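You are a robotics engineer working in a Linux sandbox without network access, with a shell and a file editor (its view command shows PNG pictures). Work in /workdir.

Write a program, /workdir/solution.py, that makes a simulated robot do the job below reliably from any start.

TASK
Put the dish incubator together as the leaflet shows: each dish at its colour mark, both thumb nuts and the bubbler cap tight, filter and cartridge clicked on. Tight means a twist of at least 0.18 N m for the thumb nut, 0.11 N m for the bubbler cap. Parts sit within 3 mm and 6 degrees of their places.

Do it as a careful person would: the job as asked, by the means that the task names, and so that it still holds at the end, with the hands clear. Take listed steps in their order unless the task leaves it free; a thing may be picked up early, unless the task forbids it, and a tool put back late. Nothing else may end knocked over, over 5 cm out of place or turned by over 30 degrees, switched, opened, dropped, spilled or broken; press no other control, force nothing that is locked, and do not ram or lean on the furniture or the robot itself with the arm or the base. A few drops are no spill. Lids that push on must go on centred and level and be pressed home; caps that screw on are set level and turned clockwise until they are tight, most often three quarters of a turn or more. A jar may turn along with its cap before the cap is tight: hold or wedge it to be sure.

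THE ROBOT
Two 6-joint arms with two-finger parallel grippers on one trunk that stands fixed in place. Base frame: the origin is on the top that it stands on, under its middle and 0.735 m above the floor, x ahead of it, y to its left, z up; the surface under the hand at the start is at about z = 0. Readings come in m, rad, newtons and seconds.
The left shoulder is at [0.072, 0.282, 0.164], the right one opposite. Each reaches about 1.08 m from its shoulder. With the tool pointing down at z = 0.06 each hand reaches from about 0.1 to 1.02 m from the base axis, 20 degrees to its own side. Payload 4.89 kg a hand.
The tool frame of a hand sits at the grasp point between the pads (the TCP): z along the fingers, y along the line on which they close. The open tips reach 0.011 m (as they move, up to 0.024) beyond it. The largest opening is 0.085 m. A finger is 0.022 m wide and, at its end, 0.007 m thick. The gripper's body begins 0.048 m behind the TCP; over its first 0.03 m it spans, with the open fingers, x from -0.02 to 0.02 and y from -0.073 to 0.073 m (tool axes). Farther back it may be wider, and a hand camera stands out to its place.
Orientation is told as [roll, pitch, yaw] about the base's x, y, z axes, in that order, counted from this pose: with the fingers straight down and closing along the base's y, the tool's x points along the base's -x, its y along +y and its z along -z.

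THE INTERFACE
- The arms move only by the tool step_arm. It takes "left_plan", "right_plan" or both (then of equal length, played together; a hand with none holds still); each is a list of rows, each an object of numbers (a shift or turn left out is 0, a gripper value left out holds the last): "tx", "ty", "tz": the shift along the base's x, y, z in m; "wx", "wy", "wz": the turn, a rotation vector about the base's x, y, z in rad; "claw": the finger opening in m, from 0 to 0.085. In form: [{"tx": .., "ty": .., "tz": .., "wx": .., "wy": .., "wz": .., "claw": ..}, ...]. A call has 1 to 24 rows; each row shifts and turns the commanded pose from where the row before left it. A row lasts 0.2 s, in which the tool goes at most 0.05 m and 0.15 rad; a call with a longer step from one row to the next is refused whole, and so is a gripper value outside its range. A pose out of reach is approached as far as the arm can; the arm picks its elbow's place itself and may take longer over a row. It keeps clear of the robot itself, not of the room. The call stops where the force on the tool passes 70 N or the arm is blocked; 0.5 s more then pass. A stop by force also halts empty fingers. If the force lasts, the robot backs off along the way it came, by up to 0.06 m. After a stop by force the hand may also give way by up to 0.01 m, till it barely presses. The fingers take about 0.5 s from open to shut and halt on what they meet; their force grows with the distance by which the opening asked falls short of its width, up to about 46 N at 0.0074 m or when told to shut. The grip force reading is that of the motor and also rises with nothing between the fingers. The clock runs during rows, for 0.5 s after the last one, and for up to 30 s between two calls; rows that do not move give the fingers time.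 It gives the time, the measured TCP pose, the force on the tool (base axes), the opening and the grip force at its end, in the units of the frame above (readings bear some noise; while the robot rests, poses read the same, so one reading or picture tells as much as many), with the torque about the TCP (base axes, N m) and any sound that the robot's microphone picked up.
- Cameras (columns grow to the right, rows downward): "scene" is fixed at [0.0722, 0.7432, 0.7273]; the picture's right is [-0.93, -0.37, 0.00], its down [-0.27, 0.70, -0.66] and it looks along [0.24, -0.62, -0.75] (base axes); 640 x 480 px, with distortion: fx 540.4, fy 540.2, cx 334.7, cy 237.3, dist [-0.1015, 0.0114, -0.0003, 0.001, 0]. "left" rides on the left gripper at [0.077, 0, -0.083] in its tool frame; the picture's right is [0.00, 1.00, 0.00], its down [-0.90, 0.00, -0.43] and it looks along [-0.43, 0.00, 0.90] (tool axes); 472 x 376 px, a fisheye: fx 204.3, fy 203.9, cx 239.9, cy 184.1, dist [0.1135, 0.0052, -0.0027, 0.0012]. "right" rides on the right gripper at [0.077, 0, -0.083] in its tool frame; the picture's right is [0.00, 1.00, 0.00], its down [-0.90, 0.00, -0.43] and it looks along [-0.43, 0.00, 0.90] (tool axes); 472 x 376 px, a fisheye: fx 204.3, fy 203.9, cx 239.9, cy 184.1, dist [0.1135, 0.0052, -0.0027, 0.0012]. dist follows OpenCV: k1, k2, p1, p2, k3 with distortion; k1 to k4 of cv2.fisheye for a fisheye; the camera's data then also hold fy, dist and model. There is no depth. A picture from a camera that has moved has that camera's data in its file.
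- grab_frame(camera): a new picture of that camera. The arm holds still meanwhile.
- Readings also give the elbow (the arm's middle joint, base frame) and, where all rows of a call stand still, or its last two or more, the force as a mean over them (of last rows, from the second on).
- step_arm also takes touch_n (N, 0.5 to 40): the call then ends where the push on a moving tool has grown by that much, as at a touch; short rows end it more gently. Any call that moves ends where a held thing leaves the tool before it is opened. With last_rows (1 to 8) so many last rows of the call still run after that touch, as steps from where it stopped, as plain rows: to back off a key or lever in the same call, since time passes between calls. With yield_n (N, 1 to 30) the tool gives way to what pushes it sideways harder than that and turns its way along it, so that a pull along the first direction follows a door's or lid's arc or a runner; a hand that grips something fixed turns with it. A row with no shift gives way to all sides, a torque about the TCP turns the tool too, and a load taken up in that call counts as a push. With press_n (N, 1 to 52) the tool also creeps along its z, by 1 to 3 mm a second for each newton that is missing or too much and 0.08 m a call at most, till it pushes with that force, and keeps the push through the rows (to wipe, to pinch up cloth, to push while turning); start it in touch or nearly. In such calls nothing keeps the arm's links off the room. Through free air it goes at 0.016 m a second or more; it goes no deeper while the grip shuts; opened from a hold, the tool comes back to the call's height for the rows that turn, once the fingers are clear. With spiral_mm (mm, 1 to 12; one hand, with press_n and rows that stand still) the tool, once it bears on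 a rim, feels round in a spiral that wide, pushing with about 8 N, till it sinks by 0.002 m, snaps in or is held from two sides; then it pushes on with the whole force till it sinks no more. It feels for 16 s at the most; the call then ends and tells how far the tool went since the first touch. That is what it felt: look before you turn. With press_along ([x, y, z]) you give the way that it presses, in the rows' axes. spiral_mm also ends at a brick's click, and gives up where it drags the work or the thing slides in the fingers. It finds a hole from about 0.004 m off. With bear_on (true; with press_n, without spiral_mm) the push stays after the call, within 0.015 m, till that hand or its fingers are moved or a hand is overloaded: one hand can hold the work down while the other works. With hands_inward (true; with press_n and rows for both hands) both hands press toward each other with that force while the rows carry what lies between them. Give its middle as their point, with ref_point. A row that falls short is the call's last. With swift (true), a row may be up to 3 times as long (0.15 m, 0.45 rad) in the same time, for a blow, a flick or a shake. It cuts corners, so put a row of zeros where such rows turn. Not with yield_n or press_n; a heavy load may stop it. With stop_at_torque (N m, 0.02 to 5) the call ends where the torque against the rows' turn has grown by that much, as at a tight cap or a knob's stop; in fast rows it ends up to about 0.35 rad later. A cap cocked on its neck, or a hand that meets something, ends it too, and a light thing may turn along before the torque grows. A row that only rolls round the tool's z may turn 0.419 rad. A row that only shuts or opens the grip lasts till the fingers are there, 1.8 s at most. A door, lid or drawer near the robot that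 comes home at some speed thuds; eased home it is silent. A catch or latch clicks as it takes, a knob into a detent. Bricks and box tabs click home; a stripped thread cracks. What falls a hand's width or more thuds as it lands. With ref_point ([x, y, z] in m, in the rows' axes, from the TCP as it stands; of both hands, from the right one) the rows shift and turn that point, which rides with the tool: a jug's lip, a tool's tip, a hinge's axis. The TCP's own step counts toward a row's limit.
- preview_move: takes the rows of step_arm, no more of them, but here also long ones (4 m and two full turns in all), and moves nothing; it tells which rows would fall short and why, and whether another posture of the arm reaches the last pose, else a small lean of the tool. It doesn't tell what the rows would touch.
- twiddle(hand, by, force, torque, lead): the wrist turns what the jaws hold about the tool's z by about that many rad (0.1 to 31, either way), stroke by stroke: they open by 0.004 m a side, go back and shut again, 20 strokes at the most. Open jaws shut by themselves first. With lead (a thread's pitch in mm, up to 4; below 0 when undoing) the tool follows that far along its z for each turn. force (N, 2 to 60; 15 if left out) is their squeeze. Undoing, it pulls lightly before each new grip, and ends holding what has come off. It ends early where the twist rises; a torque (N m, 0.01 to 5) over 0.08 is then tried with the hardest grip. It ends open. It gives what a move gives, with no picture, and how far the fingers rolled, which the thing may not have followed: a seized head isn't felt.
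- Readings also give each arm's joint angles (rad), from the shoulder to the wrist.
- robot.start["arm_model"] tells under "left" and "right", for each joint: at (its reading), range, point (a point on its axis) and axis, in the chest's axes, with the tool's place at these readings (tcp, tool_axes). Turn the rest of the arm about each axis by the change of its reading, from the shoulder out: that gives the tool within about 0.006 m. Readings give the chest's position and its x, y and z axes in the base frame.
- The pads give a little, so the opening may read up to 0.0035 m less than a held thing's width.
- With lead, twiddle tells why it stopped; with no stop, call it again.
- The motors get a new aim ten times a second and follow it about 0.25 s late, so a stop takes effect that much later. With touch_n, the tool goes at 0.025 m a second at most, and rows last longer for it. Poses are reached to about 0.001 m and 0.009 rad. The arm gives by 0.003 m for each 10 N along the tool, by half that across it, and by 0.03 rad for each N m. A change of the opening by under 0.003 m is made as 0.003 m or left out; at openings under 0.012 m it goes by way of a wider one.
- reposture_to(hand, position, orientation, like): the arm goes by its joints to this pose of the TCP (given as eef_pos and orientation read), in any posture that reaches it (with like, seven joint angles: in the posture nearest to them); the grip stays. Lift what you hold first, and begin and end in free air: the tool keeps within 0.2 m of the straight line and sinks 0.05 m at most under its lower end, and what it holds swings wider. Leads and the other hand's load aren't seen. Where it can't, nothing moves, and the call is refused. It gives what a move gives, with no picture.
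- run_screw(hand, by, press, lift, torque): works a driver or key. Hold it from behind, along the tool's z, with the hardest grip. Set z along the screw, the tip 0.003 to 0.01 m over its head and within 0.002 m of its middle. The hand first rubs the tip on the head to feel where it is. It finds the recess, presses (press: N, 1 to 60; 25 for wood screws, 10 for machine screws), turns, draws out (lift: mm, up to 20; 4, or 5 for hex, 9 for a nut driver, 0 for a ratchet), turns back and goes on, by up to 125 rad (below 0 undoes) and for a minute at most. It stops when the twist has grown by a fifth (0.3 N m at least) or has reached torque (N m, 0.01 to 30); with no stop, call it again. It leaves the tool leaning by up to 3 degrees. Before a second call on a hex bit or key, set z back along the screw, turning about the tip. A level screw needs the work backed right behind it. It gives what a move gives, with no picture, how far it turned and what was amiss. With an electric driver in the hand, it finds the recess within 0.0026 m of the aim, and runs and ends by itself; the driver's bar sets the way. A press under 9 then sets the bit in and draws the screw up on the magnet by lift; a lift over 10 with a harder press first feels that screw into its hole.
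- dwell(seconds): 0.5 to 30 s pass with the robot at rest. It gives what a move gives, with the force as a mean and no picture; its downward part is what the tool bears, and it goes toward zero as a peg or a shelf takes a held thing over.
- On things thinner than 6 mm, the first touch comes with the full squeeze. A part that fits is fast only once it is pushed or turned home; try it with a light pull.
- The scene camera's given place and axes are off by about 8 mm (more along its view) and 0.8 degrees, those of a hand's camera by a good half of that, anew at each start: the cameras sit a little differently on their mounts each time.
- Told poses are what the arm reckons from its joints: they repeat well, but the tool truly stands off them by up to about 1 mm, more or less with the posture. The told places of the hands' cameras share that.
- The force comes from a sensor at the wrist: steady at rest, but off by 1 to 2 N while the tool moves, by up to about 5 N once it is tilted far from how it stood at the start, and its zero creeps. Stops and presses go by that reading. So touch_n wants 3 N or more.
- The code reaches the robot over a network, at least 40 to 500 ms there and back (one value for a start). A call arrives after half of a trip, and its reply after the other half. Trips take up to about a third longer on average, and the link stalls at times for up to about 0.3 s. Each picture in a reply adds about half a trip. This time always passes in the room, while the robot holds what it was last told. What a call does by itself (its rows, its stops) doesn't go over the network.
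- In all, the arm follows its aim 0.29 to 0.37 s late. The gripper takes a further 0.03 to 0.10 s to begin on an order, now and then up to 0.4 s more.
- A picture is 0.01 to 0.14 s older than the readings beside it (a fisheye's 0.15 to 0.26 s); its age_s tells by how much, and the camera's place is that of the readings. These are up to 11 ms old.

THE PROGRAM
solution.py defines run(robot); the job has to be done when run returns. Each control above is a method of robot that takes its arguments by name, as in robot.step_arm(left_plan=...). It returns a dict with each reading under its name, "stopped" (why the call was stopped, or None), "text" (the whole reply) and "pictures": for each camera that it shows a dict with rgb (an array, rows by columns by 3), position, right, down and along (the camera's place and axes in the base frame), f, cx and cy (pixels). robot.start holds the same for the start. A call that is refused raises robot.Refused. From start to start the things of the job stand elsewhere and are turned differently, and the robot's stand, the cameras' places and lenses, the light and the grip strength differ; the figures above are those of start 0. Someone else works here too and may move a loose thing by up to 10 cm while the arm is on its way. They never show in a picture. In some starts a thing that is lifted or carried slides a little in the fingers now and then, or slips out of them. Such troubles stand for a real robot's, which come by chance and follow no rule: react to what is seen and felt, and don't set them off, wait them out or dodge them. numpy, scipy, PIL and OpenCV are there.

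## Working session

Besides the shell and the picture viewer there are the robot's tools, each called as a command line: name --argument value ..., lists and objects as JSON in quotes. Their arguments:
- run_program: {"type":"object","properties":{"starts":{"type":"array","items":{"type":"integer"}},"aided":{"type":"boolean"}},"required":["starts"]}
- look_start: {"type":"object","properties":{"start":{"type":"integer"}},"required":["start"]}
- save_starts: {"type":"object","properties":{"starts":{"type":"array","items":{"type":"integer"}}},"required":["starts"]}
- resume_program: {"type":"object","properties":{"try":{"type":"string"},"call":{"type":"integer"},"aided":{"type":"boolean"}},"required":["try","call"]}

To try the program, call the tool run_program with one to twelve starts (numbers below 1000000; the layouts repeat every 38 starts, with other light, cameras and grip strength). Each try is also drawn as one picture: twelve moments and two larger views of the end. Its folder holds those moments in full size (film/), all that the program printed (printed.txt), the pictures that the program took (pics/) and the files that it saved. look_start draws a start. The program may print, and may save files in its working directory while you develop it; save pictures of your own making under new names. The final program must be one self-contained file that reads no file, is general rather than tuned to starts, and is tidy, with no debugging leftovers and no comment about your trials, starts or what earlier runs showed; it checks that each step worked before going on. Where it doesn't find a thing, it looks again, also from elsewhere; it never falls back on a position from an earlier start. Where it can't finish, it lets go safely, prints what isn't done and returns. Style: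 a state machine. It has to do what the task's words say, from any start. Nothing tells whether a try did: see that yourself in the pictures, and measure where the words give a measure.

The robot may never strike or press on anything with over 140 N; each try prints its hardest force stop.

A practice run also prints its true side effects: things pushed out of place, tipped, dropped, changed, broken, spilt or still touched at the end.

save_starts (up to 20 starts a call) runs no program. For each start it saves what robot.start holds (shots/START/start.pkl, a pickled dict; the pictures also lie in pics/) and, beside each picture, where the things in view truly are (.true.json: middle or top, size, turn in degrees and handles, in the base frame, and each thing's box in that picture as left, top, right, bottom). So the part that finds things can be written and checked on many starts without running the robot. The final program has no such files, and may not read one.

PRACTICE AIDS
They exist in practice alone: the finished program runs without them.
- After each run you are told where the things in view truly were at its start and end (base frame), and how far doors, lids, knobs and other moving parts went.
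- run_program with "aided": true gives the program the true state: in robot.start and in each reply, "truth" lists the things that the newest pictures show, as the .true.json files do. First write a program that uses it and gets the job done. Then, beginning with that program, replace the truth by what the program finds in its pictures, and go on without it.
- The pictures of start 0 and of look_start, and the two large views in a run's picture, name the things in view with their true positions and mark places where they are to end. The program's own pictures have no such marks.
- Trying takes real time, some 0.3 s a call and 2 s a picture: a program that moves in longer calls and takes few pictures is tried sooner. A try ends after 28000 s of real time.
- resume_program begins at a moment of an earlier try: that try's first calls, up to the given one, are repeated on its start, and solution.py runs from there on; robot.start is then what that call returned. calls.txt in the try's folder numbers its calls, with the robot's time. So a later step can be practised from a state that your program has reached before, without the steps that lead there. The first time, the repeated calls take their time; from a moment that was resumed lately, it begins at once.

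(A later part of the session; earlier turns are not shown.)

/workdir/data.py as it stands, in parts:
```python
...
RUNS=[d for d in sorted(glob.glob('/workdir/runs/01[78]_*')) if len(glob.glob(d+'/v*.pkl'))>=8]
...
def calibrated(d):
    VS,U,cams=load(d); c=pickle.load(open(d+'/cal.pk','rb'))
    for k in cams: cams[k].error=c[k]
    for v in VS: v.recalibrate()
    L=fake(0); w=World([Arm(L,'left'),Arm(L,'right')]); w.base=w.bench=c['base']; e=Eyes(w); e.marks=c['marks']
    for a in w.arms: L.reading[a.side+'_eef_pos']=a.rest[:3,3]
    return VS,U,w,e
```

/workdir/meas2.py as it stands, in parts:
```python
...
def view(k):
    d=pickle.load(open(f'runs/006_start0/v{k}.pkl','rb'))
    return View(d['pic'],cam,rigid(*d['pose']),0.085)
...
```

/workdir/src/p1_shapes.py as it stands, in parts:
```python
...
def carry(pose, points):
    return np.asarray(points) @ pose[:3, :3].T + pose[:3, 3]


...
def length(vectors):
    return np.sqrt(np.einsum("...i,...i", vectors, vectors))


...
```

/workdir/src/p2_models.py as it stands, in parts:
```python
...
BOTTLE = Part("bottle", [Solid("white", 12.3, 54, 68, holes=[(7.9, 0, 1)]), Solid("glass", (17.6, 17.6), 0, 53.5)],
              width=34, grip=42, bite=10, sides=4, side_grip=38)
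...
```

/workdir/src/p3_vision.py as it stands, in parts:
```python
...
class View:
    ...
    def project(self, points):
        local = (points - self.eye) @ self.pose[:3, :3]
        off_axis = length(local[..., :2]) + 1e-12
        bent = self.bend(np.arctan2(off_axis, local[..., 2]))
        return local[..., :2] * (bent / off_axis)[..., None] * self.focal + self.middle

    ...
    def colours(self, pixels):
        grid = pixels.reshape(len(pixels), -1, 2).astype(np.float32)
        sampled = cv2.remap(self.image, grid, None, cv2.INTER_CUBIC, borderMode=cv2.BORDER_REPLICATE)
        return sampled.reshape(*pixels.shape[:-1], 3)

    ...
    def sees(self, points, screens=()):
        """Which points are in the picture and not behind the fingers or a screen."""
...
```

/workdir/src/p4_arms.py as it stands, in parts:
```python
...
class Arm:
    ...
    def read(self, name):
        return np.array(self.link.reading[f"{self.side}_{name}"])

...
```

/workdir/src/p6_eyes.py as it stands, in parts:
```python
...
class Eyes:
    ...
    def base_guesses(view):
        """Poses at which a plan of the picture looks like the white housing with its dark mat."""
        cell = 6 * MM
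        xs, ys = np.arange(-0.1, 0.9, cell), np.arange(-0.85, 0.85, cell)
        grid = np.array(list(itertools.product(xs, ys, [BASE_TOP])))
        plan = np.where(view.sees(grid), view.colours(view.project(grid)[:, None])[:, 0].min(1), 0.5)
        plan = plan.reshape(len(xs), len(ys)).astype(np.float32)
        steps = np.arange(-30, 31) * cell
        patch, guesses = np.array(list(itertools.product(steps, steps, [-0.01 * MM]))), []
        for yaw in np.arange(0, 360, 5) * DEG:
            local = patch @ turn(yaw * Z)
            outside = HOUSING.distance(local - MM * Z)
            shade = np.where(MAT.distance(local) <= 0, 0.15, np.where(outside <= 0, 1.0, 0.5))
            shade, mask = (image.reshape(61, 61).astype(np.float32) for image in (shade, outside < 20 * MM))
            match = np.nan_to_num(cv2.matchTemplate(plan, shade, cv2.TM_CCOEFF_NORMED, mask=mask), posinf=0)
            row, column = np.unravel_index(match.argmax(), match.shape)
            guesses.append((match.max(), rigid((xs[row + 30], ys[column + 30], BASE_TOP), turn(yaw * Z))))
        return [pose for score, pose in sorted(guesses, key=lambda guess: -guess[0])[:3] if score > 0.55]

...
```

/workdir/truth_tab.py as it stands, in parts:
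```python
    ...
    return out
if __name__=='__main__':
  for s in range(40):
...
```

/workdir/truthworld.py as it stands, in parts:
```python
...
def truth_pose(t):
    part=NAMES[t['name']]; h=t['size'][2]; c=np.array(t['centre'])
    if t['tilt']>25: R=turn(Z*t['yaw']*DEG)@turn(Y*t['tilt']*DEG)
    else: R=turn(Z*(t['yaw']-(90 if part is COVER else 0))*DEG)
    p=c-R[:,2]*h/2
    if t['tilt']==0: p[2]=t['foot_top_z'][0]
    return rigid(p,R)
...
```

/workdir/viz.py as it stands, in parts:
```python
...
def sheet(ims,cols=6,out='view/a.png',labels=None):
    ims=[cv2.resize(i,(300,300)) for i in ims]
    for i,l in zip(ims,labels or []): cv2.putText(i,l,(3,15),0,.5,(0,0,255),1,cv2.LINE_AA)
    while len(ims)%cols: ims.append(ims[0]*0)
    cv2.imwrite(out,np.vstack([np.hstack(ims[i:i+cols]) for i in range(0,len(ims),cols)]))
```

```bash
cd /workdir && cat src/p4_arms.py src/p5_world.py
```

```text
# ---------------------------------------------------------------- the arms

MOST_ROWS = 24


class Trouble(Exception):
    """A step did not go as it should; it may be tried again."""


def beads(start, end, radius, count):
    """A link as a row of spheres: x, y, z and radius."""
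    return np.c_[np.linspace(start, end, count), np.full(count, radius)]


def gap_between(first, second):
    return (length(first[:, None, :3] - second[None, :, :3]) - first[:, 3:] - second[:, 3]).min()


def line(start, goal, step=0.045):
    """Poses one row apart on the straight way from start to goal, without start."""
    shift, swing = goal[:3, 3] - start[:3, 3], rotvec(goal[:3, :3] @ start[:3, :3].T)
    count = int(max(length(shift) / step, length(swing) / 0.14)) + 1
    return [rigid(start[:3, 3] + share * shift, turn(share * swing) @ start[:3, :3])
            for share in np.arange(1, count + 1) / count]


def rows_through(poses):
    steps = [np.r_[after[:3, 3] - before[:3, 3], rotvec(after[:3, :3] @ before[:3, :3].T)]
             for before, after in zip(poses, poses[1:])]
    return [dict(zip(("tx", "ty", "tz", "wx", "wy", "wz"), step.tolist())) for step in steps]


class Link:
    """The robot and its latest readings."""

    def __init__(self, robot):
        self.robot, self.reading = robot, dict(robot.start)

    def call(self, control, **arguments):
        try:
            reply = getattr(self.robot, control)(**arguments)
        except self.robot.Refused as refusal:
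            raise Trouble(f"{control} was refused: {refusal}") from refusal
        self.reading.update(reply)
        return reply


class Arm:
    """One arm: its geometry, its readings and its moves."""

    UPPER, FORE, SIDESTEP, WRIST, HAND = 0.425, 0.392, 0.134, 0.1, 0.242
    ROLL_LIMIT, ELBOW_ROOM = 2.85, 0.31

    def __init__(self, link, side):
        self.link, self.side = link, side
        self.mirror = -1 if side == "left" else 1
        self.shoulder = np.add(link.robot.start["arm_model"][side]["point"][0], link.reading["chest position"])
        self.camera = Camera()
        self.rest = rigid(self.shoulder + (0.27, 0.2 * self.mirror, 0.456), DOWN)

    @property
    def pose(self):
        rotation = Rotation.from_euler("xyz", self.read("orientation")).as_matrix()
        return rigid(self.read("eef_pos"), rotation @ DOWN)

    @property
    def opening(self):
        return float(self.read("grip_width"))

    def read(self, name):
        return np.array(self.link.reading[f"{self.side}_{name}"])

    def pan(self, tool):
        """The direction of the arm's plane."""
        wrist = tool[:3, 3] - self.HAND * tool[:3, 2] - self.shoulder
        offset = np.arcsin(min(1, self.SIDESTEP / length(wrist[:2])))
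        return np.arctan2(wrist[1], wrist[0]) - self.mirror * offset

    def links(self, tool):
        """Spheres that cover the arm's inner and outer links, and the room left to its limits."""
        pan, along = self.pan(tool), tool[:3, 2]
        out = np.array([np.cos(pan), np.sin(pan), 0])
        across = np.cross(Z, out)
        inward = self.mirror * across
        wrist = tool[:3, 3] - self.HAND * along
        offset = np.cross(along, across)
        knuckle = wrist - self.WRIST * unit(offset)
        span = np.array([(knuckle - self.shoulder) @ out, knuckle[2] - self.shoulder[2]])
        reach = length(span)
        cosine = (self.UPPER ** 2 + reach ** 2 - self.FORE ** 2) / (2 * self.UPPER * reach)
        rise = np.arctan2(span[1], span[0]) + np.arccos(np.clip(cosine, -1, 1))
        elbow = self.shoulder + self.UPPER * (np.cos(rise) * out + np.sin(rise) * Z)
        step = self.SIDESTEP * inward
        inner = np.vstack([beads(self.shoulder * (1, 1, 0), self.shoulder, 0.065, 4),
                           beads(self.shoulder, self.shoulder + 1.1 * step, 0.06, 4),
                           beads(self.shoulder + step, elbow + step, 0.052, 11)])
        outer = np.vstack([beads(elbow + step, elbow, 0.065, 3), beads(elbow, knuckle - step, 0.048, 10),
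                           beads(knuckle - step, knuckle - step / 2, 0.066, 2), beads(knuckle, wrist, 0.052, 3),
                           beads(wrist - 0.015 * along, wrist + 0.12 * along, 0.044, 4)])
        roll = angle_between(tool[:3, 0], -unit(offset))
        room = min(reach - 0.157, 0.8 - reach, span[0] - 0.02, length(offset) - 0.4, (self.ROLL_LIMIT - roll) / 4,
                   (0.75 - unit(offset)[2]) / 4)
        return inner, outer, room

    def sweep(self, start, goal):
        """A way across that stays clear of the arm's own foot and keeps the wrist's roll in range."""
        def angles(tool):
            yaw, lean = yaw_and_lean(tool)
            return np.r_[self.pan(tool) + wrap(yaw - self.pan(tool)), lean]

        def pushed_out(position):
            offset = (position - self.shoulder) * (1, 1, 0)
            return position + unit(offset) * max(0, self.ELBOW_ROOM - length(offset))

        first, last = angles(start), angles(goal)
        here, there = pushed_out(start[:3, 3]), pushed_out(goal[:3, 3])
        count = int(max(length(there - here) / 0.04, length(last - first) / 0.13)) + 1
        corners = [start]
        for share in np.arange(count + 1) / count:
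            between = first + share * (last - first)
            corners.append(rigid(pushed_out(here + share * (there - here)), attitude(between[0], between[1:])))
        corners.append(goal)
        return [pose for before, after in zip(corners, corners[1:]) if not np.allclose(before, after)
                for pose in line(before, after)]

    def reaches(self, way):
        """Ask the robot whether it can follow this way."""
        poses = [self.pose, *way]
        picks = np.unique(np.linspace(0, len(way), MOST_ROWS + 1).round().astype(int))
        reply = self.link.call("preview_move", **{self.side + "_plan": rows_through([poses[i] for i in picks])})
        return "fall short" not in reply["text"]

    def step(self, rows, **options):
        """Play rows. Returns why they were stopped, if they were."""
        for first in range(0, len(rows), MOST_ROWS):
            plan = {self.side + "_plan": rows[first:first + MOST_ROWS]}
            stopped = self.link.call("step_arm", **plan, **options)["stopped"]
            if stopped:
                return stopped
        return None

    def follow(self, way):
        """Go through free air, and make sure that the way's end was reached."""
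        goal = way[-1]
        for _ in range(3):
            stopped = self.step(rows_through([self.pose, *way]) + [{}])
            miss = length(self.pose[:3, 3] - goal[:3, 3])
            if stopped or miss > 20 * MM:
                break
            if miss < 1.5 * MM:
                return
            way = line(self.pose, goal)
        if stopped or miss > 4 * MM:
            raise Trouble(f"the {self.side} hand did not get where it was sent: {stopped or 'out of reach'}")

    def move(self, goal, step=0.045):
        self.follow(line(self.pose, goal, step))

    def feel(self, goal, force=4):
        """Creep toward goal. Returns whether something was touched on the way."""
        return self.step(rows_through([self.pose, *line(self.pose, goal, 1.2 * MM)]), touch_n=force) is not None

    def set_fingers(self, opening):
        self.step([{"claw": float(np.clip(opening, 0, WIDE_OPEN))}, {}, {}])

    def picture(self):
        picture = self.link.call("grab_frame", camera=self.side)["pictures"][self.side]
        return View(picture, self.camera, self.pose, self.opening)


# ---------------------------------------------------------------- the bench, ways over it and grasps

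HOVER = 0.06
LEAST_GAP = 1 * MM
LEANS = np.array([0, 15, 30, 45, 60, 75]) * DEG


class Item:
    """A part of the kit where it was last seen."""

    def __init__(self, part, pose):
        self.part, self.pose = part, pose
        self.fitted = False


@dataclass
class Stance:
    """Where the hand stands to take or leave an item, and how much room it has there."""

    cost: float
    gap: float
    opening: float
    tool: np.ndarray


@dataclass
class Grasp:
    """How an arm takes an item and sets it down. hold is the item's pose in the tool's frame."""

    arm: Arm
    item: Item
    hold: np.ndarray
    pick: Stance
    place: Stance
    cost: float


class World:
    """All that the arms have to keep clear of."""

    def __init__(self, arms):
        self.arms, self.items = arms, []
        self.base = self.bench = None
        self.leaflet_shift = 0.0

    def on_base(self, place, height=0.0, yaw=0.0):
        """A pose on the incubator, from a place in mm."""
        return self.base @ rigid((place[0] * MM, place[1] * MM, height), turn(yaw * Z))

    def obstacles(self, without=None):
        fixed = [(BASE, self.base), *((thing, self.bench) for thing in (BENCH, *FIXTURES))]
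        return fixed + [(item.part, item.pose) for item in self.items if item is not without]

    def surroundings(self):
        leaflet = self.bench @ shifted(LEAFLET_POSE, self.leaflet_shift * Y)
        return [(LEAFLET, leaflet), (WALLS, self.bench), (MAST, np.eye(4))]

    @staticmethod
    def gaps(points, obstacles, radius=0.0, far=0.06):
        """For each obstacle, its distance from the nearest point, up to far."""
        found = np.full(len(obstacles), far)
        radius = np.broadcast_to(radius, len(points))
        for index, (thing, pose) in enumerate(obstacles):
            offset = points - carry(pose, thing.middle)
            near = np.einsum("ij,ij->i", offset, offset) < (thing.bound + radius + far) ** 2
            if near.any():
                found[index] = min(far, (thing.distance(carry(inverse(pose), points[near])) - radius[near]).min())
        return found

    def arm_room(self, arm, tool, hand):
        """Room, less a margin, from the arm's limits, from both arms and from the surroundings."""
        inner, outer, room = arm.links(tool)
        if room < 0:
            return room
        hand = np.c_[hand[::5], np.zeros(len(hand[::5]))]
        other = next(each for each in self.arms if each is not arm)
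        other_hand = beads(other.pose[:3, 3], carry(other.pose, (0.03, 0, -0.1)), 0.08, 2)
        moving = np.vstack([hand, outer])
        return min(room, gap_between(hand, inner) - 0.03,
                   gap_between(moving, np.vstack([*other.links(other.pose)[:2], other_hand])) - 0.012,
                   self.gaps(moving[:, :3], self.surroundings(), moving[:, 3]).min() - 0.012,
                   self.gaps(outer[:, :3], self.obstacles(), outer[:, 3]).min() - 0.015)

    def is_free(self, arm, tool, opening, load=None, margin=0.02):
        """Whether the hand, and what it carries, is well clear of everything at this pose."""
        points = carry(tool, hand_points(round(opening, 3)))
        if load:
            points = np.vstack([points, carry(tool @ load.hold, load.item.part.skin)])
        clear = self.gaps(points, self.obstacles(load and load.item)).min() > margin
        return clear and self.arm_room(arm, tool, points) >= 0

    def route(self, arm, start, goal, opening, load=None):
        """The lowest free way that goes straight up, across and straight down; None without one."""
        for height in np.arange(0.11, 0.42, 0.03):
            above = [rigid((*pose[:2, 3], np.clip(pose[2, 3], height, max(height, 0.3))), pose[:3, :3])
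                     for pose in (start, goal)]
            across = [above[0], *arm.sweep(*above)]
            if all(self.is_free(arm, tool, opening, load) for tool in across[::-1]):
                return line(start, above[0]) + across[1:] + line(above[1], goal)
        return None

    def vantage(self, arm, point, yaws, heights):
        """A way to a pose at which the arm's camera is over this point; None without one."""
        for height, yaw in itertools.product(heights, yaws):
            axes = attitude(yaw)
            tool = rigid((*(point - 0.75 * axes @ LENS)[:2], height), axes)
            way = self.is_free(arm, tool, WIDE_OPEN) and self.route(arm, arm.pose, tool, WIDE_OPEN)
            if way:
                return way
        return None

    def stance(self, arm, tool, item, gripping):
        """What it costs for the hand to stand here, its least gap, and the opening to come and go with."""
        shut = carry(tool, hand_points(item.part.width))
        others = self.obstacles(item)
        if arm.links(tool)[2] < 0 or self.gaps(shut, others, far=0.01).min() < LEAST_GAP:
            return None
        room = min(self.arm_room(arm, shifted(tool, rise * Z), shut + rise * Z) for rise in (0, HOVER, 2 * HOVER))
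        options = []
        for play in (10 * MM, 6.5 * MM, 4 * MM) if room >= 0 else ():
            opening = round(min(item.part.width + 2 * play, WIDE_OPEN), 3)
            points = carry(tool, hand_points(opening))
            points = points[points[:, 2] < 0.17]
            column = np.vstack([points + rise * Z for rise in (0, 0.012, 0.025, 0.045)])
            gaps = self.gaps(column, [*others, (item.part, gripping)], far=0.02)
            if gaps.min() > LEAST_GAP:
                cost = np.exp(-gaps / (4 * MM)).sum() + 0.3 * np.exp(-room / 0.01)
                options.append((cost, gaps.min(), opening))
            if gaps[:-1][gaps[:-1] < 2 * MM + play].size == 0:
                break
        return min(options, default=None)

    def best_stance(self, arm, item, hold, pose, picking):
        """Of the turns about the item's axis that look alike, the one at which the hand stands best."""
        count, options = item.part.sides or 18, []
        for angle in np.arange(count) * 2 * np.pi / count:
            gripping = pose @ rigid(rotation=turn(angle * Z))
            tool = gripping @ inverse(hold)
            if abs(tool[2, 1]) < 0.3 and tool[2, 2] < (-0.6 if picking else -0.2):
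                stance = self.stance(arm, tool, item, gripping)
                if stance:
                    roll = abs(wrap(yaw_and_lean(tool)[0] - arm.pan(tool)))
                    options.append(Stance(stance[0] + 0.03 * roll + abs(tool[2, 1]), *stance[1:], tool))
        return min(options, key=lambda option: option.cost, default=None)

    def grasps(self, item, goal, arms):
        """Ways to take the item and set it at goal: the roomy and upright ones first."""
        part, pose, tipped, tight = item.part, item.pose, tilt(item.pose), []
        if not part.sides and tipped > 10 * DEG:
            pose = rigid(pose[:3, 3], level_across(pose[:3, 2]))
        slides = (0,) if tipped < 30 * DEG else (0, 5 * MM, 9 * MM)
        for slide, size in itertools.product(slides, sorted(LEANS, key=lambda size: max(size, abs(tipped - size)))):
            found = []
            for (rank, arm), lean in itertools.product(enumerate(arms), {size, -size}):
                hold = part.hold(lean, tipped, slide)
                pick = self.best_stance(arm, item, hold, pose, True)
                place = pick and self.best_stance(arm, item, hold, goal, False)
                if place:
                    found.append(Grasp(arm, item, hold, pick, place, pick.cost + place.cost + 0.3 * rank))
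            for grasp in sorted(found, key=lambda each: each.cost):
                if min(grasp.pick.gap, grasp.place.gap) > 2.2 * MM:
                    yield grasp
                else:
                    tight.append(grasp)
        yield from sorted(tight, key=lambda each: each.cost)
```

```bash
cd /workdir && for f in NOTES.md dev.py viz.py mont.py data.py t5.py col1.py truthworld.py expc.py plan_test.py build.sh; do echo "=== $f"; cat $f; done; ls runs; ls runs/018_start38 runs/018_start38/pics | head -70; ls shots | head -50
```

```text
=== NOTES.md
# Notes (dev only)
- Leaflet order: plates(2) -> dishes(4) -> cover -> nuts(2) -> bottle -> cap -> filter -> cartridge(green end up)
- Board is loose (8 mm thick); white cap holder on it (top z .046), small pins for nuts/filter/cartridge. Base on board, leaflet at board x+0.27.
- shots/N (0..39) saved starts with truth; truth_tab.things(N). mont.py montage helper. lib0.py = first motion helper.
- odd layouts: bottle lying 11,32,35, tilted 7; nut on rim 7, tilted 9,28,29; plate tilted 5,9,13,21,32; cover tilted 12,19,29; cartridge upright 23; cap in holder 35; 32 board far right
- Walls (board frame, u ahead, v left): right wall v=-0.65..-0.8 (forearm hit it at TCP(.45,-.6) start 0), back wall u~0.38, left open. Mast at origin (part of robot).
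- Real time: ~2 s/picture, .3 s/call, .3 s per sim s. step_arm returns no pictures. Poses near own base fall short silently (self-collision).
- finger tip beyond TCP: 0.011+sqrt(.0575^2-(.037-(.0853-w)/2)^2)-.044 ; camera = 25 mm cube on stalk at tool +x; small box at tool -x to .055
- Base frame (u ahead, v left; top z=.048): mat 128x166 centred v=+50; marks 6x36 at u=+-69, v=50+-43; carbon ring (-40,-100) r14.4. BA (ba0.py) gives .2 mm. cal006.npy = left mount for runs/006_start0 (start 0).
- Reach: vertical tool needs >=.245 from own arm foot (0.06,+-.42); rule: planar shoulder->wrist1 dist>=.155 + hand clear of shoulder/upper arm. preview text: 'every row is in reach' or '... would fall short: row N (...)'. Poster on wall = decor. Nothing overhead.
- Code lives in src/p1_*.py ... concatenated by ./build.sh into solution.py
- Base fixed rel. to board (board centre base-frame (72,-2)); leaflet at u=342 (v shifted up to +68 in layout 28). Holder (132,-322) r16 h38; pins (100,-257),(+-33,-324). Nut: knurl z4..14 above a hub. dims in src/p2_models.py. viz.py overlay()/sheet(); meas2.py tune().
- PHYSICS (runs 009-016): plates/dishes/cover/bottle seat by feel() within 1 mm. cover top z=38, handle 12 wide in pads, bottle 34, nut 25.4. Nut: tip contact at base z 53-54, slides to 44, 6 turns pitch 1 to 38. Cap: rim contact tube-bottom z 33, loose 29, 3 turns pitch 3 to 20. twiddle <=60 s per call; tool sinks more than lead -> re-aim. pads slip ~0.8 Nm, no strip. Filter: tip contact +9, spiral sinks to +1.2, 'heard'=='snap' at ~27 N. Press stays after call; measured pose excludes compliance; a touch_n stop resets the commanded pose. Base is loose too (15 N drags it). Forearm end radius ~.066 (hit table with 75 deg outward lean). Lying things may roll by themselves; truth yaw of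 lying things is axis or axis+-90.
=== dev.py
import pickle,glob,json,os,time
for _f in sorted(glob.glob('/workdir/src/p*.py')): exec(compile(open(_f).read(),_f,'exec'))
from viz import overlay,sheet
class FakeLink:
    def __init__(s,start):
        s.robot=s; s.start=start; s.reading=dict(start)
def fake(n=0): return FakeLink(pickle.load(open(f'/workdir/shots/{n}/start.pkl','rb')))
=== viz.py
import sys; sys.path.insert(0,'/workdir/src')
from p1_shapes import *
def overlay(v,solids,pose,size=None,zoom=None,centre=None):
    eye=carry(inverse(pose),v.eye); pts=[]
    for s in solids:
        e=s.edges(eye); h=np.zeros(len(e),bool)
        for o in solids:
            if o is not s and o.paint!='glass': h|=o.hides(e[:,:3]+unit(eye-e[:,:3])*1e-4,eye)
        pts.append(e[~h,:3])
    uv=v.project(carry(pose,np.vstack(pts)))
    size=size or max(30,np.ptp(uv,axis=0).max()*1.4); zoom=320/size
    c=(uv.min(0)+uv.max(0))/2 if centre is None else v.project(carry(pose,centre))
    M=np.array([[zoom,0,-(c[0]-size/2)*zoom],[0,zoom,-(c[1]-size/2)*zoom]],float)
    im=cv2.warpAffine(v.image[:,:,::-1],M,(320,320),flags=cv2.INTER_CUBIC)
    im=np.clip(225*np.maximum(im,0)**0.8,0,255).astype(np.uint8)
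    for p in np.clip(uv@M[:,:2].T+M[:,2],-999,999): cv2.circle(im,(int(p[0]*4),int(p[1]*4)),4,(255,0,255),-1,cv2.LINE_AA,2)
    return im[::-1,::-1].copy()
def sheet(ims,cols=6,out='view/a.png',labels=None):
    ims=[cv2.resize(i,(300,300)) for i in ims]
    for i,l in zip(ims,labels or []): cv2.putText(i,l,(3,15),0,.5,(0,0,255),1,cv2.LINE_AA)
    while len(ims)%cols: ims.append(ims[0]*0)
    cv2.imwrite(out,np.vstack([np.hstack(ims[i:i+cols]) for i in range(0,len(ims),cols)]))
=== mont.py
import pickle,cv2,numpy as np,sys
def load(f):
    if f.endswith('.pkl'): return pickle.load(open(f,'rb'))['pic']['rgb'][:,:,::-1]
    return cv2.imread(f)
def mont(files,out='view/a.png',cols=3,scale=1.35,gain=1.3,flip=True,crop=None):
    ims=[]
    for f in files:
        im=load(f)
        if crop: im=im[crop[1]:crop[3],crop[0]:crop[2]]
        if flip: im=im[::-1,::-1]
        im=np.clip(cv2.resize(im,None,fx=scale,fy=scale,interpolation=cv2.INTER_CUBIC)*float(gain),0,255).astype(np.uint8)
        cv2.putText(im,f.split('/')[-1],(3,15),0,.5,(0,255,255),1)
        ims.append(im)
    while len(ims)%cols: ims.append(ims[0]*0)
    cv2.imwrite(out,np.vstack([np.hstack(ims[i:i+cols]) for i in range(0,len(ims),cols)]))
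=== data.py
from dev import *
exec(open('/workdir/truthworld.py').read())
RUNS=[d for d in sorted(glob.glob('/workdir/runs/01[78]_*')) if len(glob.glob(d+'/v*.pkl'))>=8]
def load(d,cams=None):
    cams=cams or {'left':Camera(),'right':Camera()}; VS=[]; U=[]
    for f in sorted(glob.glob(d+'/v*.pkl')):
        x=pickle.load(open(f,'rb')); v=View(x['pic'],cams[x['side']],x['tool'],x['opening']); v.side=x['side']; v.label=x['label']; v.truth=x['truth']; VS.append(v)
        for t in x['truth'] or []:
            if not any(t['name']==o['name'] and length(np.subtract(t['centre'],o['centre']))<0.03 for o in U): U.append(t)
    return VS,U,cams
def calibrated(d):
    VS,U,cams=load(d); c=pickle.load(open(d+'/cal.pk','rb'))
    for k in cams: cams[k].error=c[k]
    for v in VS: v.recalibrate()
    L=fake(0); w=World([Arm(L,'left'),Arm(L,'right')]); w.base=w.bench=c['base']; e=Eyes(w); e.marks=c['marks']
    for a in w.arms: L.reading[a.side+'_eef_pos']=a.rest[:3,3]
    return VS,U,w,e
=== t5.py
from data import *
for d in RUNS:
    VS,U,cams=load(d); w=World([]); e=Eyes(w); t=time.time()
    w.base=e.find_base(VS[:2]); t1=time.time()-t
    b=[t for t in U if t['name']=='incubator base']; tb=truth_base(U)
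    if b: tb[:2,3]=np.array(b[0]['centre'][:2])+tb[:2,1]*0.002
    out='%s find %.1fs %s'%(d[-3:],t1,((w.base-tb)[:2,3]/MM).round(0))
    for side in cams:
        vs=[v for v in VS if v.side==side and v.label in('rest','half','cal')]
        if len(vs)<3: continue
        t=time.time(); ok=e.calibrate(vs); q=fit(e.face(),w.base,vs,on_the_flat(MM,DEG),(1.5,),e.screens())[1]
        er=cams[side].error
        out+=' | %s q%.2f %s %.1f sh%s lens%s'%(ok,q,((w.base-tb)[:2,3]/MM).round(1),wrap(heading(w.base)-heading(tb))/DEG,(er[:3]/MM).round(1),(er[6:]*204).round(1))
    print(out,''.join(c[0] for c in e.marks),'%.1fs'%(time.time()-t))
    pickle.dump({'left':cams['left'].error,'right':cams['right'].error,'base':w.base,'marks':e.marks},open(d+'/cal.pk','wb'))
=== col1.py
def run(robot):
    L=Link(robot); arms=[Arm(L,'left'),Arm(L,'right')]; w=World(arms)
    T=list(robot.start['truth'])
    for arm in arms:
        up=shifted(arm.pose,max(0,0.42-arm.pose[2,3])*Z); arm.follow(line(arm.pose,up)+arm.sweep(up,arm.rest))
    for arm in arms: T+=snap(arm,'rest')['truth']
    U=[]
    for t in T[::-1]:
        if not any(t['name']==o['name'] and length(np.subtract(t['centre'],o['centre']))<0.03 for o in U): U.append(t)
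    w.base=w.bench=truth_base(U); w.items=truth_items(U)
    def look(arm,point,yaws,heights,label):
        way=w.vantage(arm,point,yaws,heights)
        if way and arm.reaches(way): arm.follow(way); snap(arm,label); return True
        print('no way',arm.side,label,bool(way))
    for arm in arms:
        h=heading(w.base); m=arm.mirror
        look(arm,carry(w.base,(0.06,-0.2*m,0)),h+np.array([0,.4,-.4]),[0.3,0.36],'half')
        for a in (-75,0,75):
            look(arm,carry(w.base,(0,0.05,0)),h+m*(a+20+np.array([0,15,-15,30,-30]))*DEG,[0.14,0.18],'cal')
        parts=[COVER,PLATE,BOTTLE] if arm.side=='left' else [CAP,CARTRIDGE,NUT,DISHES['yellow']]
        for part in parts:
            it=max((i for i in w.items if i.part is part),key=lambda i:tilt(i.pose),default=None)
            if it:
                c=carry(it.pose,part.middle); pan=arm.pan(rigid(c,DOWN))
                look(arm,c,pan+np.array([0,40,-40,80,-80,120,-120])*DEG,[0.14,0.18,0.24,0.3],part.name)
        arm.follow(w.route(arm,arm.pose,arm.rest,WIDE_OPEN))
=== truthworld.py
NAMES={'dish plate':PLATE,'chamber cover':COVER,'thumb nut':NUT,'humidifier bottle':BOTTLE,'bubbler cap':CAP,'gas filter':FILTER,'carbon cartridge':CARTRIDGE,**{c+' culture dish':DISHES[c] for c in COLOURS}}
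def truth_pose(t):
    part=NAMES[t['name']]; h=t['size'][2]; c=np.array(t['centre'])
    if t['tilt']>25: R=turn(Z*t['yaw']*DEG)@turn(Y*t['tilt']*DEG)
    else: R=turn(Z*(t['yaw']-(90 if part is COVER else 0))*DEG)
    p=c-R[:,2]*h/2
    if t['tilt']==0: p[2]=t['foot_top_z'][0]
    return rigid(p,R)
def truth_base(T):
    b=[t for t in T if t['name']=='incubator kit board'][0]
    R=turn(Z*(b['yaw']+90)*DEG); p=np.array(b['centre'])-R@np.array([.072,-.002,0]); p[2]=.048
    return rigid(p,R)
def truth_items(T): return [Item(NAMES[t['name']],truth_pose(t)) for t in T if t['name'] in NAMES]
=== expc.py

import pickle,re
def brief(reply,side,label=''):
    extra=[re.sub('; the commanded pose.*','',l) for l in reply['text'].split('\n') if not l.startswith(('left','right','chest','t:','truth'))]
    print('  ',label,'t',reply.get('t'),'S' if reply['stopped'] else '-',extra,reply.get(side+'_eef_pos'),reply.get(side+'_orientation'),'F',reply.get(side+'_contact_force'),'T',reply.get(side+'_ft_torque'),'w',reply.get(side+'_grip_width'),reply.get(side+'_gripper_force'))
N=[0]
def snap(arm,label,part=None):
    r=arm.link.call('grab_frame',camera=arm.side)
    pickle.dump(dict(pic=r['pictures'][arm.side],truth=r.get('truth'),tool=arm.pose,opening=arm.opening,side=arm.side,label=label),open('v%02d.pkl'%N[0],'wb')); N[0]+=1
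    if part: print('  truth',label,[(t['centre'],t['yaw'],t['tilt'],t['foot_top_z']) for t in r['truth'] if NAMES.get(t['name']) is part or 'base' in t['name']])
    return r
def setup(robot):
    robot.start.setdefault('arm_model',{'left':{'point':[[0.06,0.42,0]]},'right':{'point':[[0.06,-0.42,0]]}})
    L=Link(robot); arms=[Arm(L,'right'),Arm(L,'left')]; w=World(arms)
    w.base=w.bench=rigid((BASE0[0],BASE0[1],.048),turn(BASE0[2]*Z))
    return L,arms[0],w
def take(w,arm,it,goal,rise=0.025,claw=0):
    g=next(w.grasps(it,goal,[arm])); print(it.part.name,'lean',length(yaw_and_lean(g.pick.tool)[1])/DEG,length(yaw_and_lean(g.place.tool)[1])/DEG,g.pick.gap,g.place.gap)
    arm.follow(w.route(arm,arm.pose,shifted(g.pick.tool,0.07*Z),0.085)); arm.set_fingers(g.pick.opening)
    snap(arm,'hover '+it.part.name)
    arm.move(g.pick.tool,0.025); arm.set_fingers(claw); brief(arm.link.reading,arm.side,'grip')
    arm.follow(w.route(arm,arm.pose,shifted(g.place.tool,rise*Z),it.part.width,g))
    snap(arm,'above '+it.part.name,it.part)
    return g
=== plan_test.py
from dev import *
from truth_tab import things
exec(open('truthworld.py').read())
import sys
def goals(w):
    return [(PLATE,w.on_base(PLATE_PLACES[0],0,np.pi/2)),(PLATE,w.on_base(PLATE_PLACES[1],0,np.pi/2))]+[(DISHES[c],w.on_base((np.sign(m[0])*26,m[1]),0.009)) for c,m in zip(['blue','red','green','yellow'],MARK_PLACES)]+[(COVER,w.on_base((0,50)))]+[(NUT,w.on_base(p,0.04)) for p in STUD_PLACES]+[(BOTTLE,w.on_base(SOCKET_PLACE)),(CAP,w.on_base(SOCKET_PLACE,0.018)),(FILTER,w.on_base(SOCKET_PLACE,0.071)),(CARTRIDGE,w.on_base(NIPPLE_PLACE))]
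for s in map(int,sys.argv[1:]):
    L=fake(s); arms=[Arm(L,'left'),Arm(L,'right')]; w=World(arms); T=things(s); w.base=w.bench=truth_base(T); w.items=truth_items(T)
    for a in arms:
        L.reading[a.side+'_eef_pos']=[0.33,-0.22*a.mirror,0.62]
    for part,goal in goals(w):
        its=[i for i in w.items if i.part is part and not i.fitted]
        if not its: print(s,part.name,'not in view'); continue
        it=its[0]; t=time.time(); G=list(itertools.islice(w.grasps(it,goal,arms),1)); t=time.time()-t
        if G:
            g=G[0]; t2=time.time(); r=w.route(g.arm,g.pick.tool,g.place.tool,part.width,g)
            print(s,'%-12s'%part.name,'tilt %2d'%(tilt(it.pose)/DEG),g.arm.side,'cost %.2f'%g.cost,'n',len(G),'lean %d/%d'%tuple(length(yaw_and_lean(p)[1])/DEG for p in (g.pick.tool,g.place.tool)),'yaw %d/%d'%tuple(yaw_and_lean(p)[0]/DEG for p in (g.pick.tool,g.place.tool)),g.pick.opening,g.place.opening,'gap %.1f/%.1f'%(g.pick.gap/MM,g.place.gap/MM),'%.1fs'%t,'route',r and (len(r),'%.2f'%max(p[2,3] for p in r)),'%.1fs'%(time.time()-t2))
        else: print(s,part.name,'NO GRASP',it.pose[:3,3].round(3),'%.1fs'%t)
        if G and G[0].arm is not arms[0]: arms=arms[::-1]
        it.pose=goal; it.fitted=True
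=== build.sh
#!/bin/bash
# usage: build.sh [extra dev files appended after the sources]
cd /workdir && cat src/p*.py "$@" > solution.py && python3 -m py_compile solution.py && wc -l solution.py
002_start1
004_start0
005_start0
006_start0
007_start2
008_start2
009_start0
010_start0
011_start0
012_start0
013_start0
014_start0
015_start0
016_start0
017_start39
017_start49
017_start70
018_start38
018_start40
018_start41
018_start42
018_start43
018_start44
018_start45
018_start46
018_start47
018_start48
018_start50
018_start51
runs/018_start38:
calls.txt
film
film.png
pics
printed.txt
solution.py
v00.pkl
v01.pkl
v02.pkl
v03.pkl
v04.pkl
v05.pkl
v06.pkl
v07.pkl
v08.pkl
v09.pkl
v10.pkl
v11.pkl
v12.pkl
v13.pkl
v14.pkl
v15.pkl
v16.pkl

runs/018_start38/pics:
000_left.json
000_left.png
000_right.json
000_right.png
000_scene.json
000_scene.png
004_left.json
004_left.png
005_right.json
005_right.png
008_left.json
008_left.png
012_left.json
012_left.png
015_left.json
015_left.png
019_left.json
019_left.png
022_left.json
022_left.png
026_left.json
026_left.png
030_left.json
030_left.png
035_right.json
035_right.png
038_right.json
038_right.png
042_right.json
042_right.png
045_right.json
045_right.png
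049_right.json
049_right.png
052_right.json
052_right.png
056_right.json
056_right.png
059_right.json
059_right.png
0
1
10
11
12
13
14
15
16
17
18
19
2
20
21
22
23
24
25
26
27
28
29
3
30
31
32
33
34
35
36
37
38
39
4
5
6
7
8
9
```

View /workdir/start0/pics/000_scene.png

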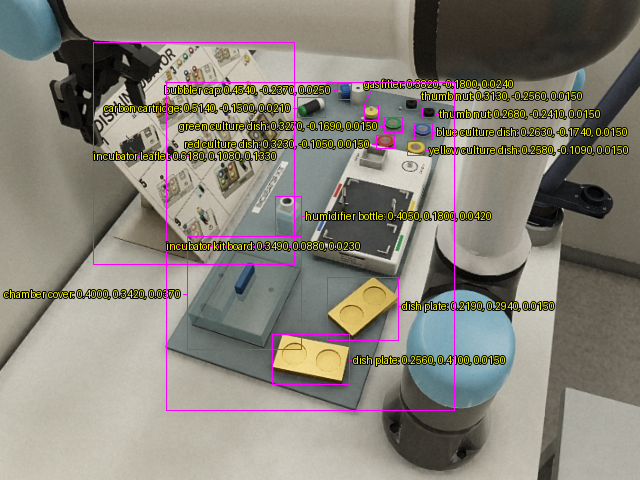

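```bash
cd /workdir && python3 - <<'E'
import re
p='src/p6_eyes.py'; s=open(p).read()
s=s.replace("""        plan = np.where(view.sees(grid), view.colours(view.project(grid)[:, None])[:, 0].min(1), 0.5)
        plan = plan.reshape(len(xs), len(ys)).astype(np.float32)
""","""        plan = view.colours(view.project(grid).reshape(len(xs), len(ys), 2)).min(-1)
        plan[~view.sees(grid).reshape(plan.shape)] = 0.5
""")
open(p,'w').write(s)
E
python3 t5.py
```

```text
t39 find 1.7s [ -4. -14.] | True q0.65 [0.5 0.5] 0.2 sh[ 4.2 -0.6  6.7] lens[-1.3 -2.3 -1.7] | True q0.59 [-0.6  0.7] 0.2 sh[ 1.9  3.7 -6.1] lens[-1.  -0.1 -1.6] brgy 0.4s
t49 find 1.3s [-5.  4.] | True q0.61 [-0.1  0.3] -0.4 sh[ 1.2  1.  -7.9] lens[-2.6 -3.  -3.2] | True q0.65 [-0.5  0.4] -0.3 sh[ 0.3 -1.8  1.9] lens[-1.   0.4 -1.8] brgy 0.2s
t70 find 1.1s [ -7. -10.] | True q0.64 [-0.9 -0.9] 0.4 sh[ 0.2  3.3 -2.2] lens[-1.8 -3.4 -2.3] | True q0.67 [-0.2 -0.4] 0.4 sh[4.7 4.5 7.7] lens[-0.2 -1.4 -1. ] brgy 0.2s
t38 find 1.1s [-6. -9.] | True q0.57 [-0.2 -0.7] 0.1 sh[-3.7 -1.2  6.2] lens[-1.6 -2.8 -2.8] | True q0.64 [ 0.5 -0. ] 0.3 sh[ 0.8 -0.6  2.7] lens[-0.5 -0.6 -1.8] brgy 0.2s
t40 find 1.1s [-2.  2.] | True q0.65 [0.3 0. ] -0.3 sh[ 0.8 -0.9 -2.8] lens[-1.1 -1.8 -1.7] | True q0.64 [0.1 0. ] -0.3 sh[ 1.7 -4.2  7. ] lens[-0.8  0.1 -2.4] brgy 0.3s
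t41 find 1.1s [-0. -3.] | True q0.65 [-0.3  0.6] 0.2 sh[ 0.7  2.7 -6.9] lens[-1.7 -2.2 -2.1] | True q0.58 [-0.4  0.4] 0.1 sh[ 1.8 -2.   2.2] lens[-2.   0.6 -2.1] brgy 0.2s
t42 find 1.1s [-4.  1.] | True q0.60 [ 0.5 -0. ] -0.4 sh[ 0.3 -1.3  6.1] lens[-2.  -2.2 -2.2] | True q0.64 [ 0.3 -0. ] -0.5 sh[-0.7  0.7  5.2] lens[-0.9  0.2 -1.3] brgy 0.2s
t43 find 1.2s [-3.  4.] | True q0.65 [0.6 0.2] -0.4 sh[-3.4  4.7 -3.6] lens[-1.4 -1.  -1.5] | True q0.58 [0.2 0.1] -0.6 sh[ 9.5 -1.   2.2] lens[-1.1  0.8 -2.1] brgy 0.3s
t44 find 1.1s [-14.  -7.] | True q0.65 [ 0.5 -0.6] -0.5 sh[ 2.9 -1.5  0.8] lens[-0.7 -1.3 -0.9] brgy 0.2s
t46 find 1.1s [-2. -3.] | True q0.58 [-0.  -0.4] -0.2 sh[ 3.7 -2.3 11. ] lens[-1.6 -1.9 -2.8] brgy 0.3s
t47 find 1.4s [-5.  1.] | True q0.57 [-0.3  0.5] -0.2 sh[ 1.8  0.6 -4.3] lens[-2.6 -2.4 -2.7] | True q0.64 [-0.4  0.4] -0.5 sh[ 4.1  1.6 10.1] lens[-0.8 -0.6 -1.7] brgy 0.2s
t48 find 1.1s [-2.  0.] | True q0.58 [-0.1 -0.1] 0.4 sh[-1.9 -4.5 -5.5] lens[-2.7 -3.1 -3.4] | False q0.62 [0.5 0.3] 0.3 sh[ 2.2  0.3 18.9] lens[-0.9 -0.6 -1.5] brgy 0.3s
t50 find 1.1s [ 2. -3.] | True q0.63 [1.2 0. ] -0.0 sh[ 3.1 -0.3 -4.9] lens[-1.8 -2.  -2. ] | True q0.63 [0.1 0.6] -0.2 sh[-0.1 -2.8 -5.9] lens[-0.2  0.1 -2.7] brgy 0.2s
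t51 find 1.1s [-11.  -4.] | True q0.64 [ 0.4 -0.8] 0.5 sh[ 4.1  1.  -8.2] lens[-1.5 -1.5 -1.9] | True q0.66 [-0.4 -0.6] 0.5 sh[ 3.3 -0.7 -2. ] lens[-0.2  0.  -2.5] brgy 0.3s
```

```bash
cd /workdir && cat > t6.py <<'E'
from data import *
import sys
def show(vs,cols=3,scale=1.3,out='view/a.png'):
    ims=[]
    for v in vs:
        im=np.clip(225*np.maximum(v.image[::-1,::-1,::-1],0)**0.8,0,255).astype(np.uint8)
        im=cv2.resize(im,None,fx=scale,fy=scale,interpolation=cv2.INTER_CUBIC); cv2.putText(im,getattr(v,'tag','')+' '+v.side+' '+v.label,(3,15),0,.5,(0,255,255),1); ims.append(im)
    while len(ims)%cols: ims.append(ims[0]*0)
    cv2.imwrite(out,np.vstack([np.hstack(ims[i:i+cols]) for i in range(0,len(ims),cols)]))
if __name__=='__main__':
    vs=[]
    for d in RUNS[:3]:
        VS,U,w,e=calibrated(d)
        for v in VS: v.tag=d[-2:]
        vs+=[v for v in VS if v.label=='half']
    show(vs[0::2]+vs[1::2])
E
python3 t6.py
```

```text
(no output)
```

View /workdir/view/a.png

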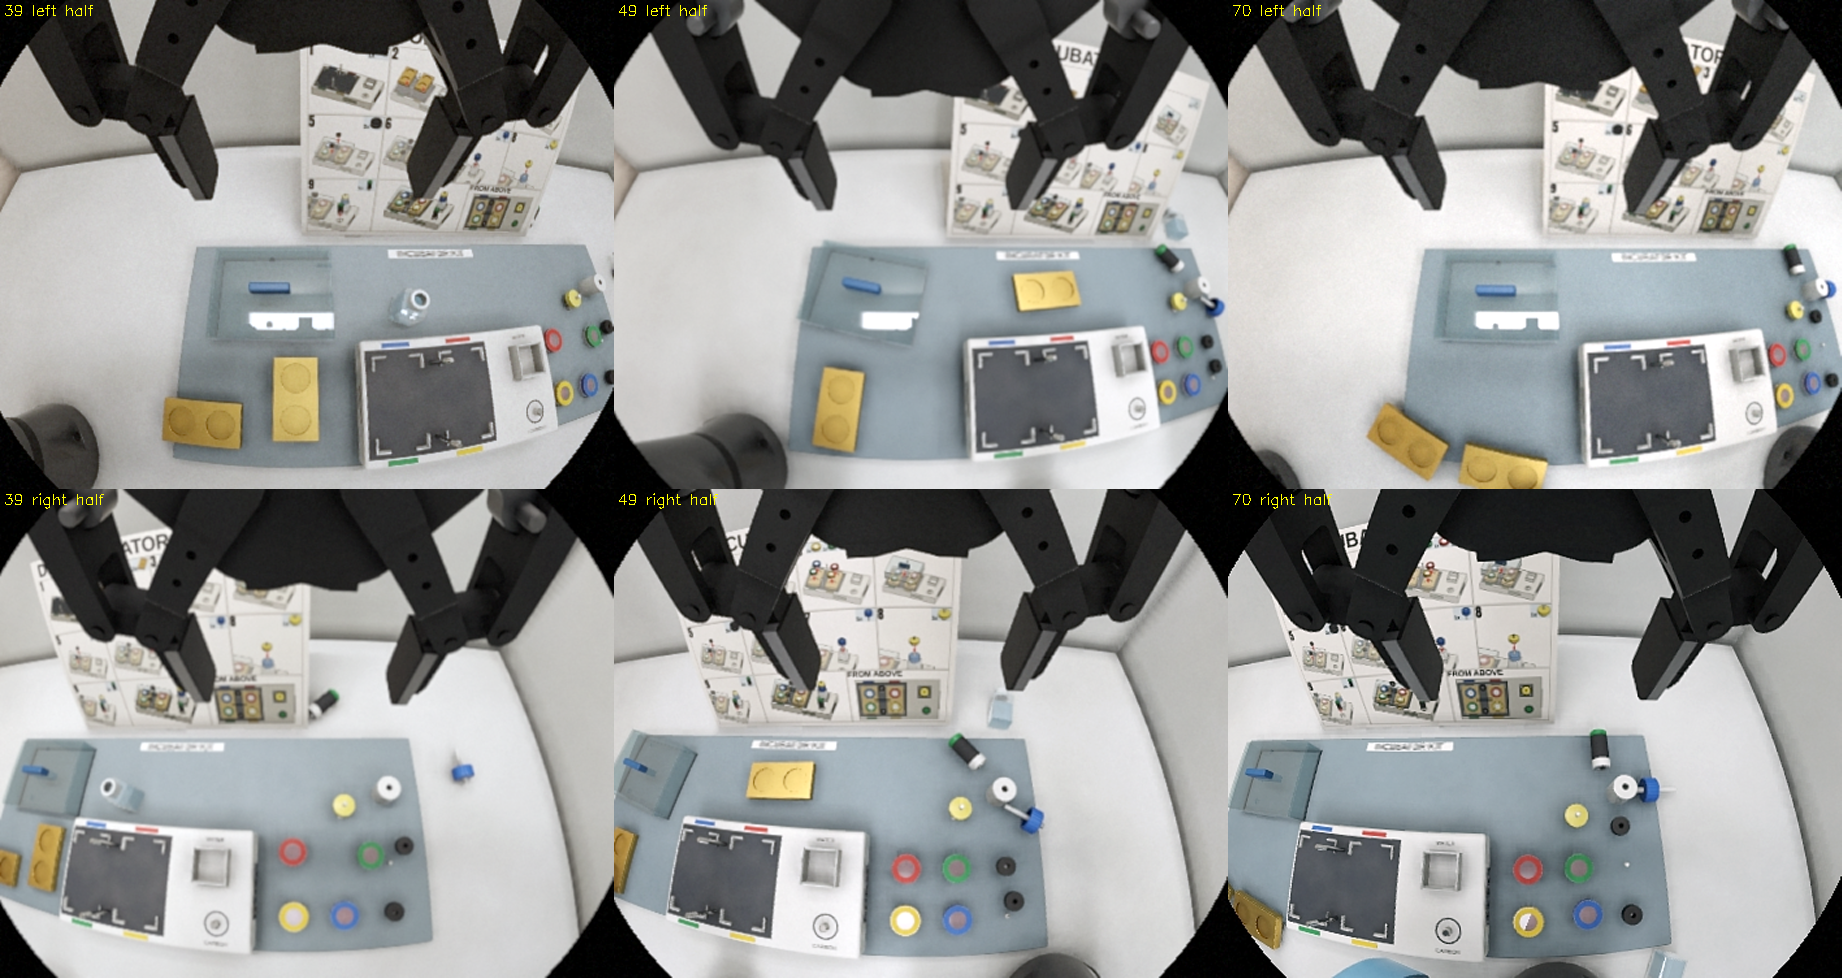

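```bash
cd /workdir && cat > t7.py <<'E'
from data import *
ims=[];lab=[]
for d in RUNS:
    VS,U,w,e=calibrated(d)
    b=[t for t in U if 'bottle' in t['name']]
    if not b: print(d,'no bottle'); continue
    p=truth_pose(b[0]); c=carry(p,BOTTLE.middle)
    vs=[v for v in VS if v.label in('half','bottle') and v.sees(c[None])[0]]
    vs=sorted(vs,key=lambda v:length(v.eye-c))[:2]
    for v in vs:
        size=0.12/length(v.eye-c)*204; zoom=320/size; u=v.project(c)
        M=np.array([[zoom,0,-(u[0]-size/2)*zoom],[0,zoom,-(u[1]-size/2)*zoom]],float)
        im=cv2.warpAffine(v.image[:,:,::-1],M,(320,320),flags=cv2.INTER_CUBIC)
        ims.append(np.clip(225*np.maximum(im,0)**0.8,0,255).astype(np.uint8)[::-1,::-1].copy()); lab.append(d[-2:]+' '+v.label+' t%d'%b[0]['tilt'])
sheet(ims[:24],6,labels=lab)
E
python3 t7.py
```

```text
(no output)
```

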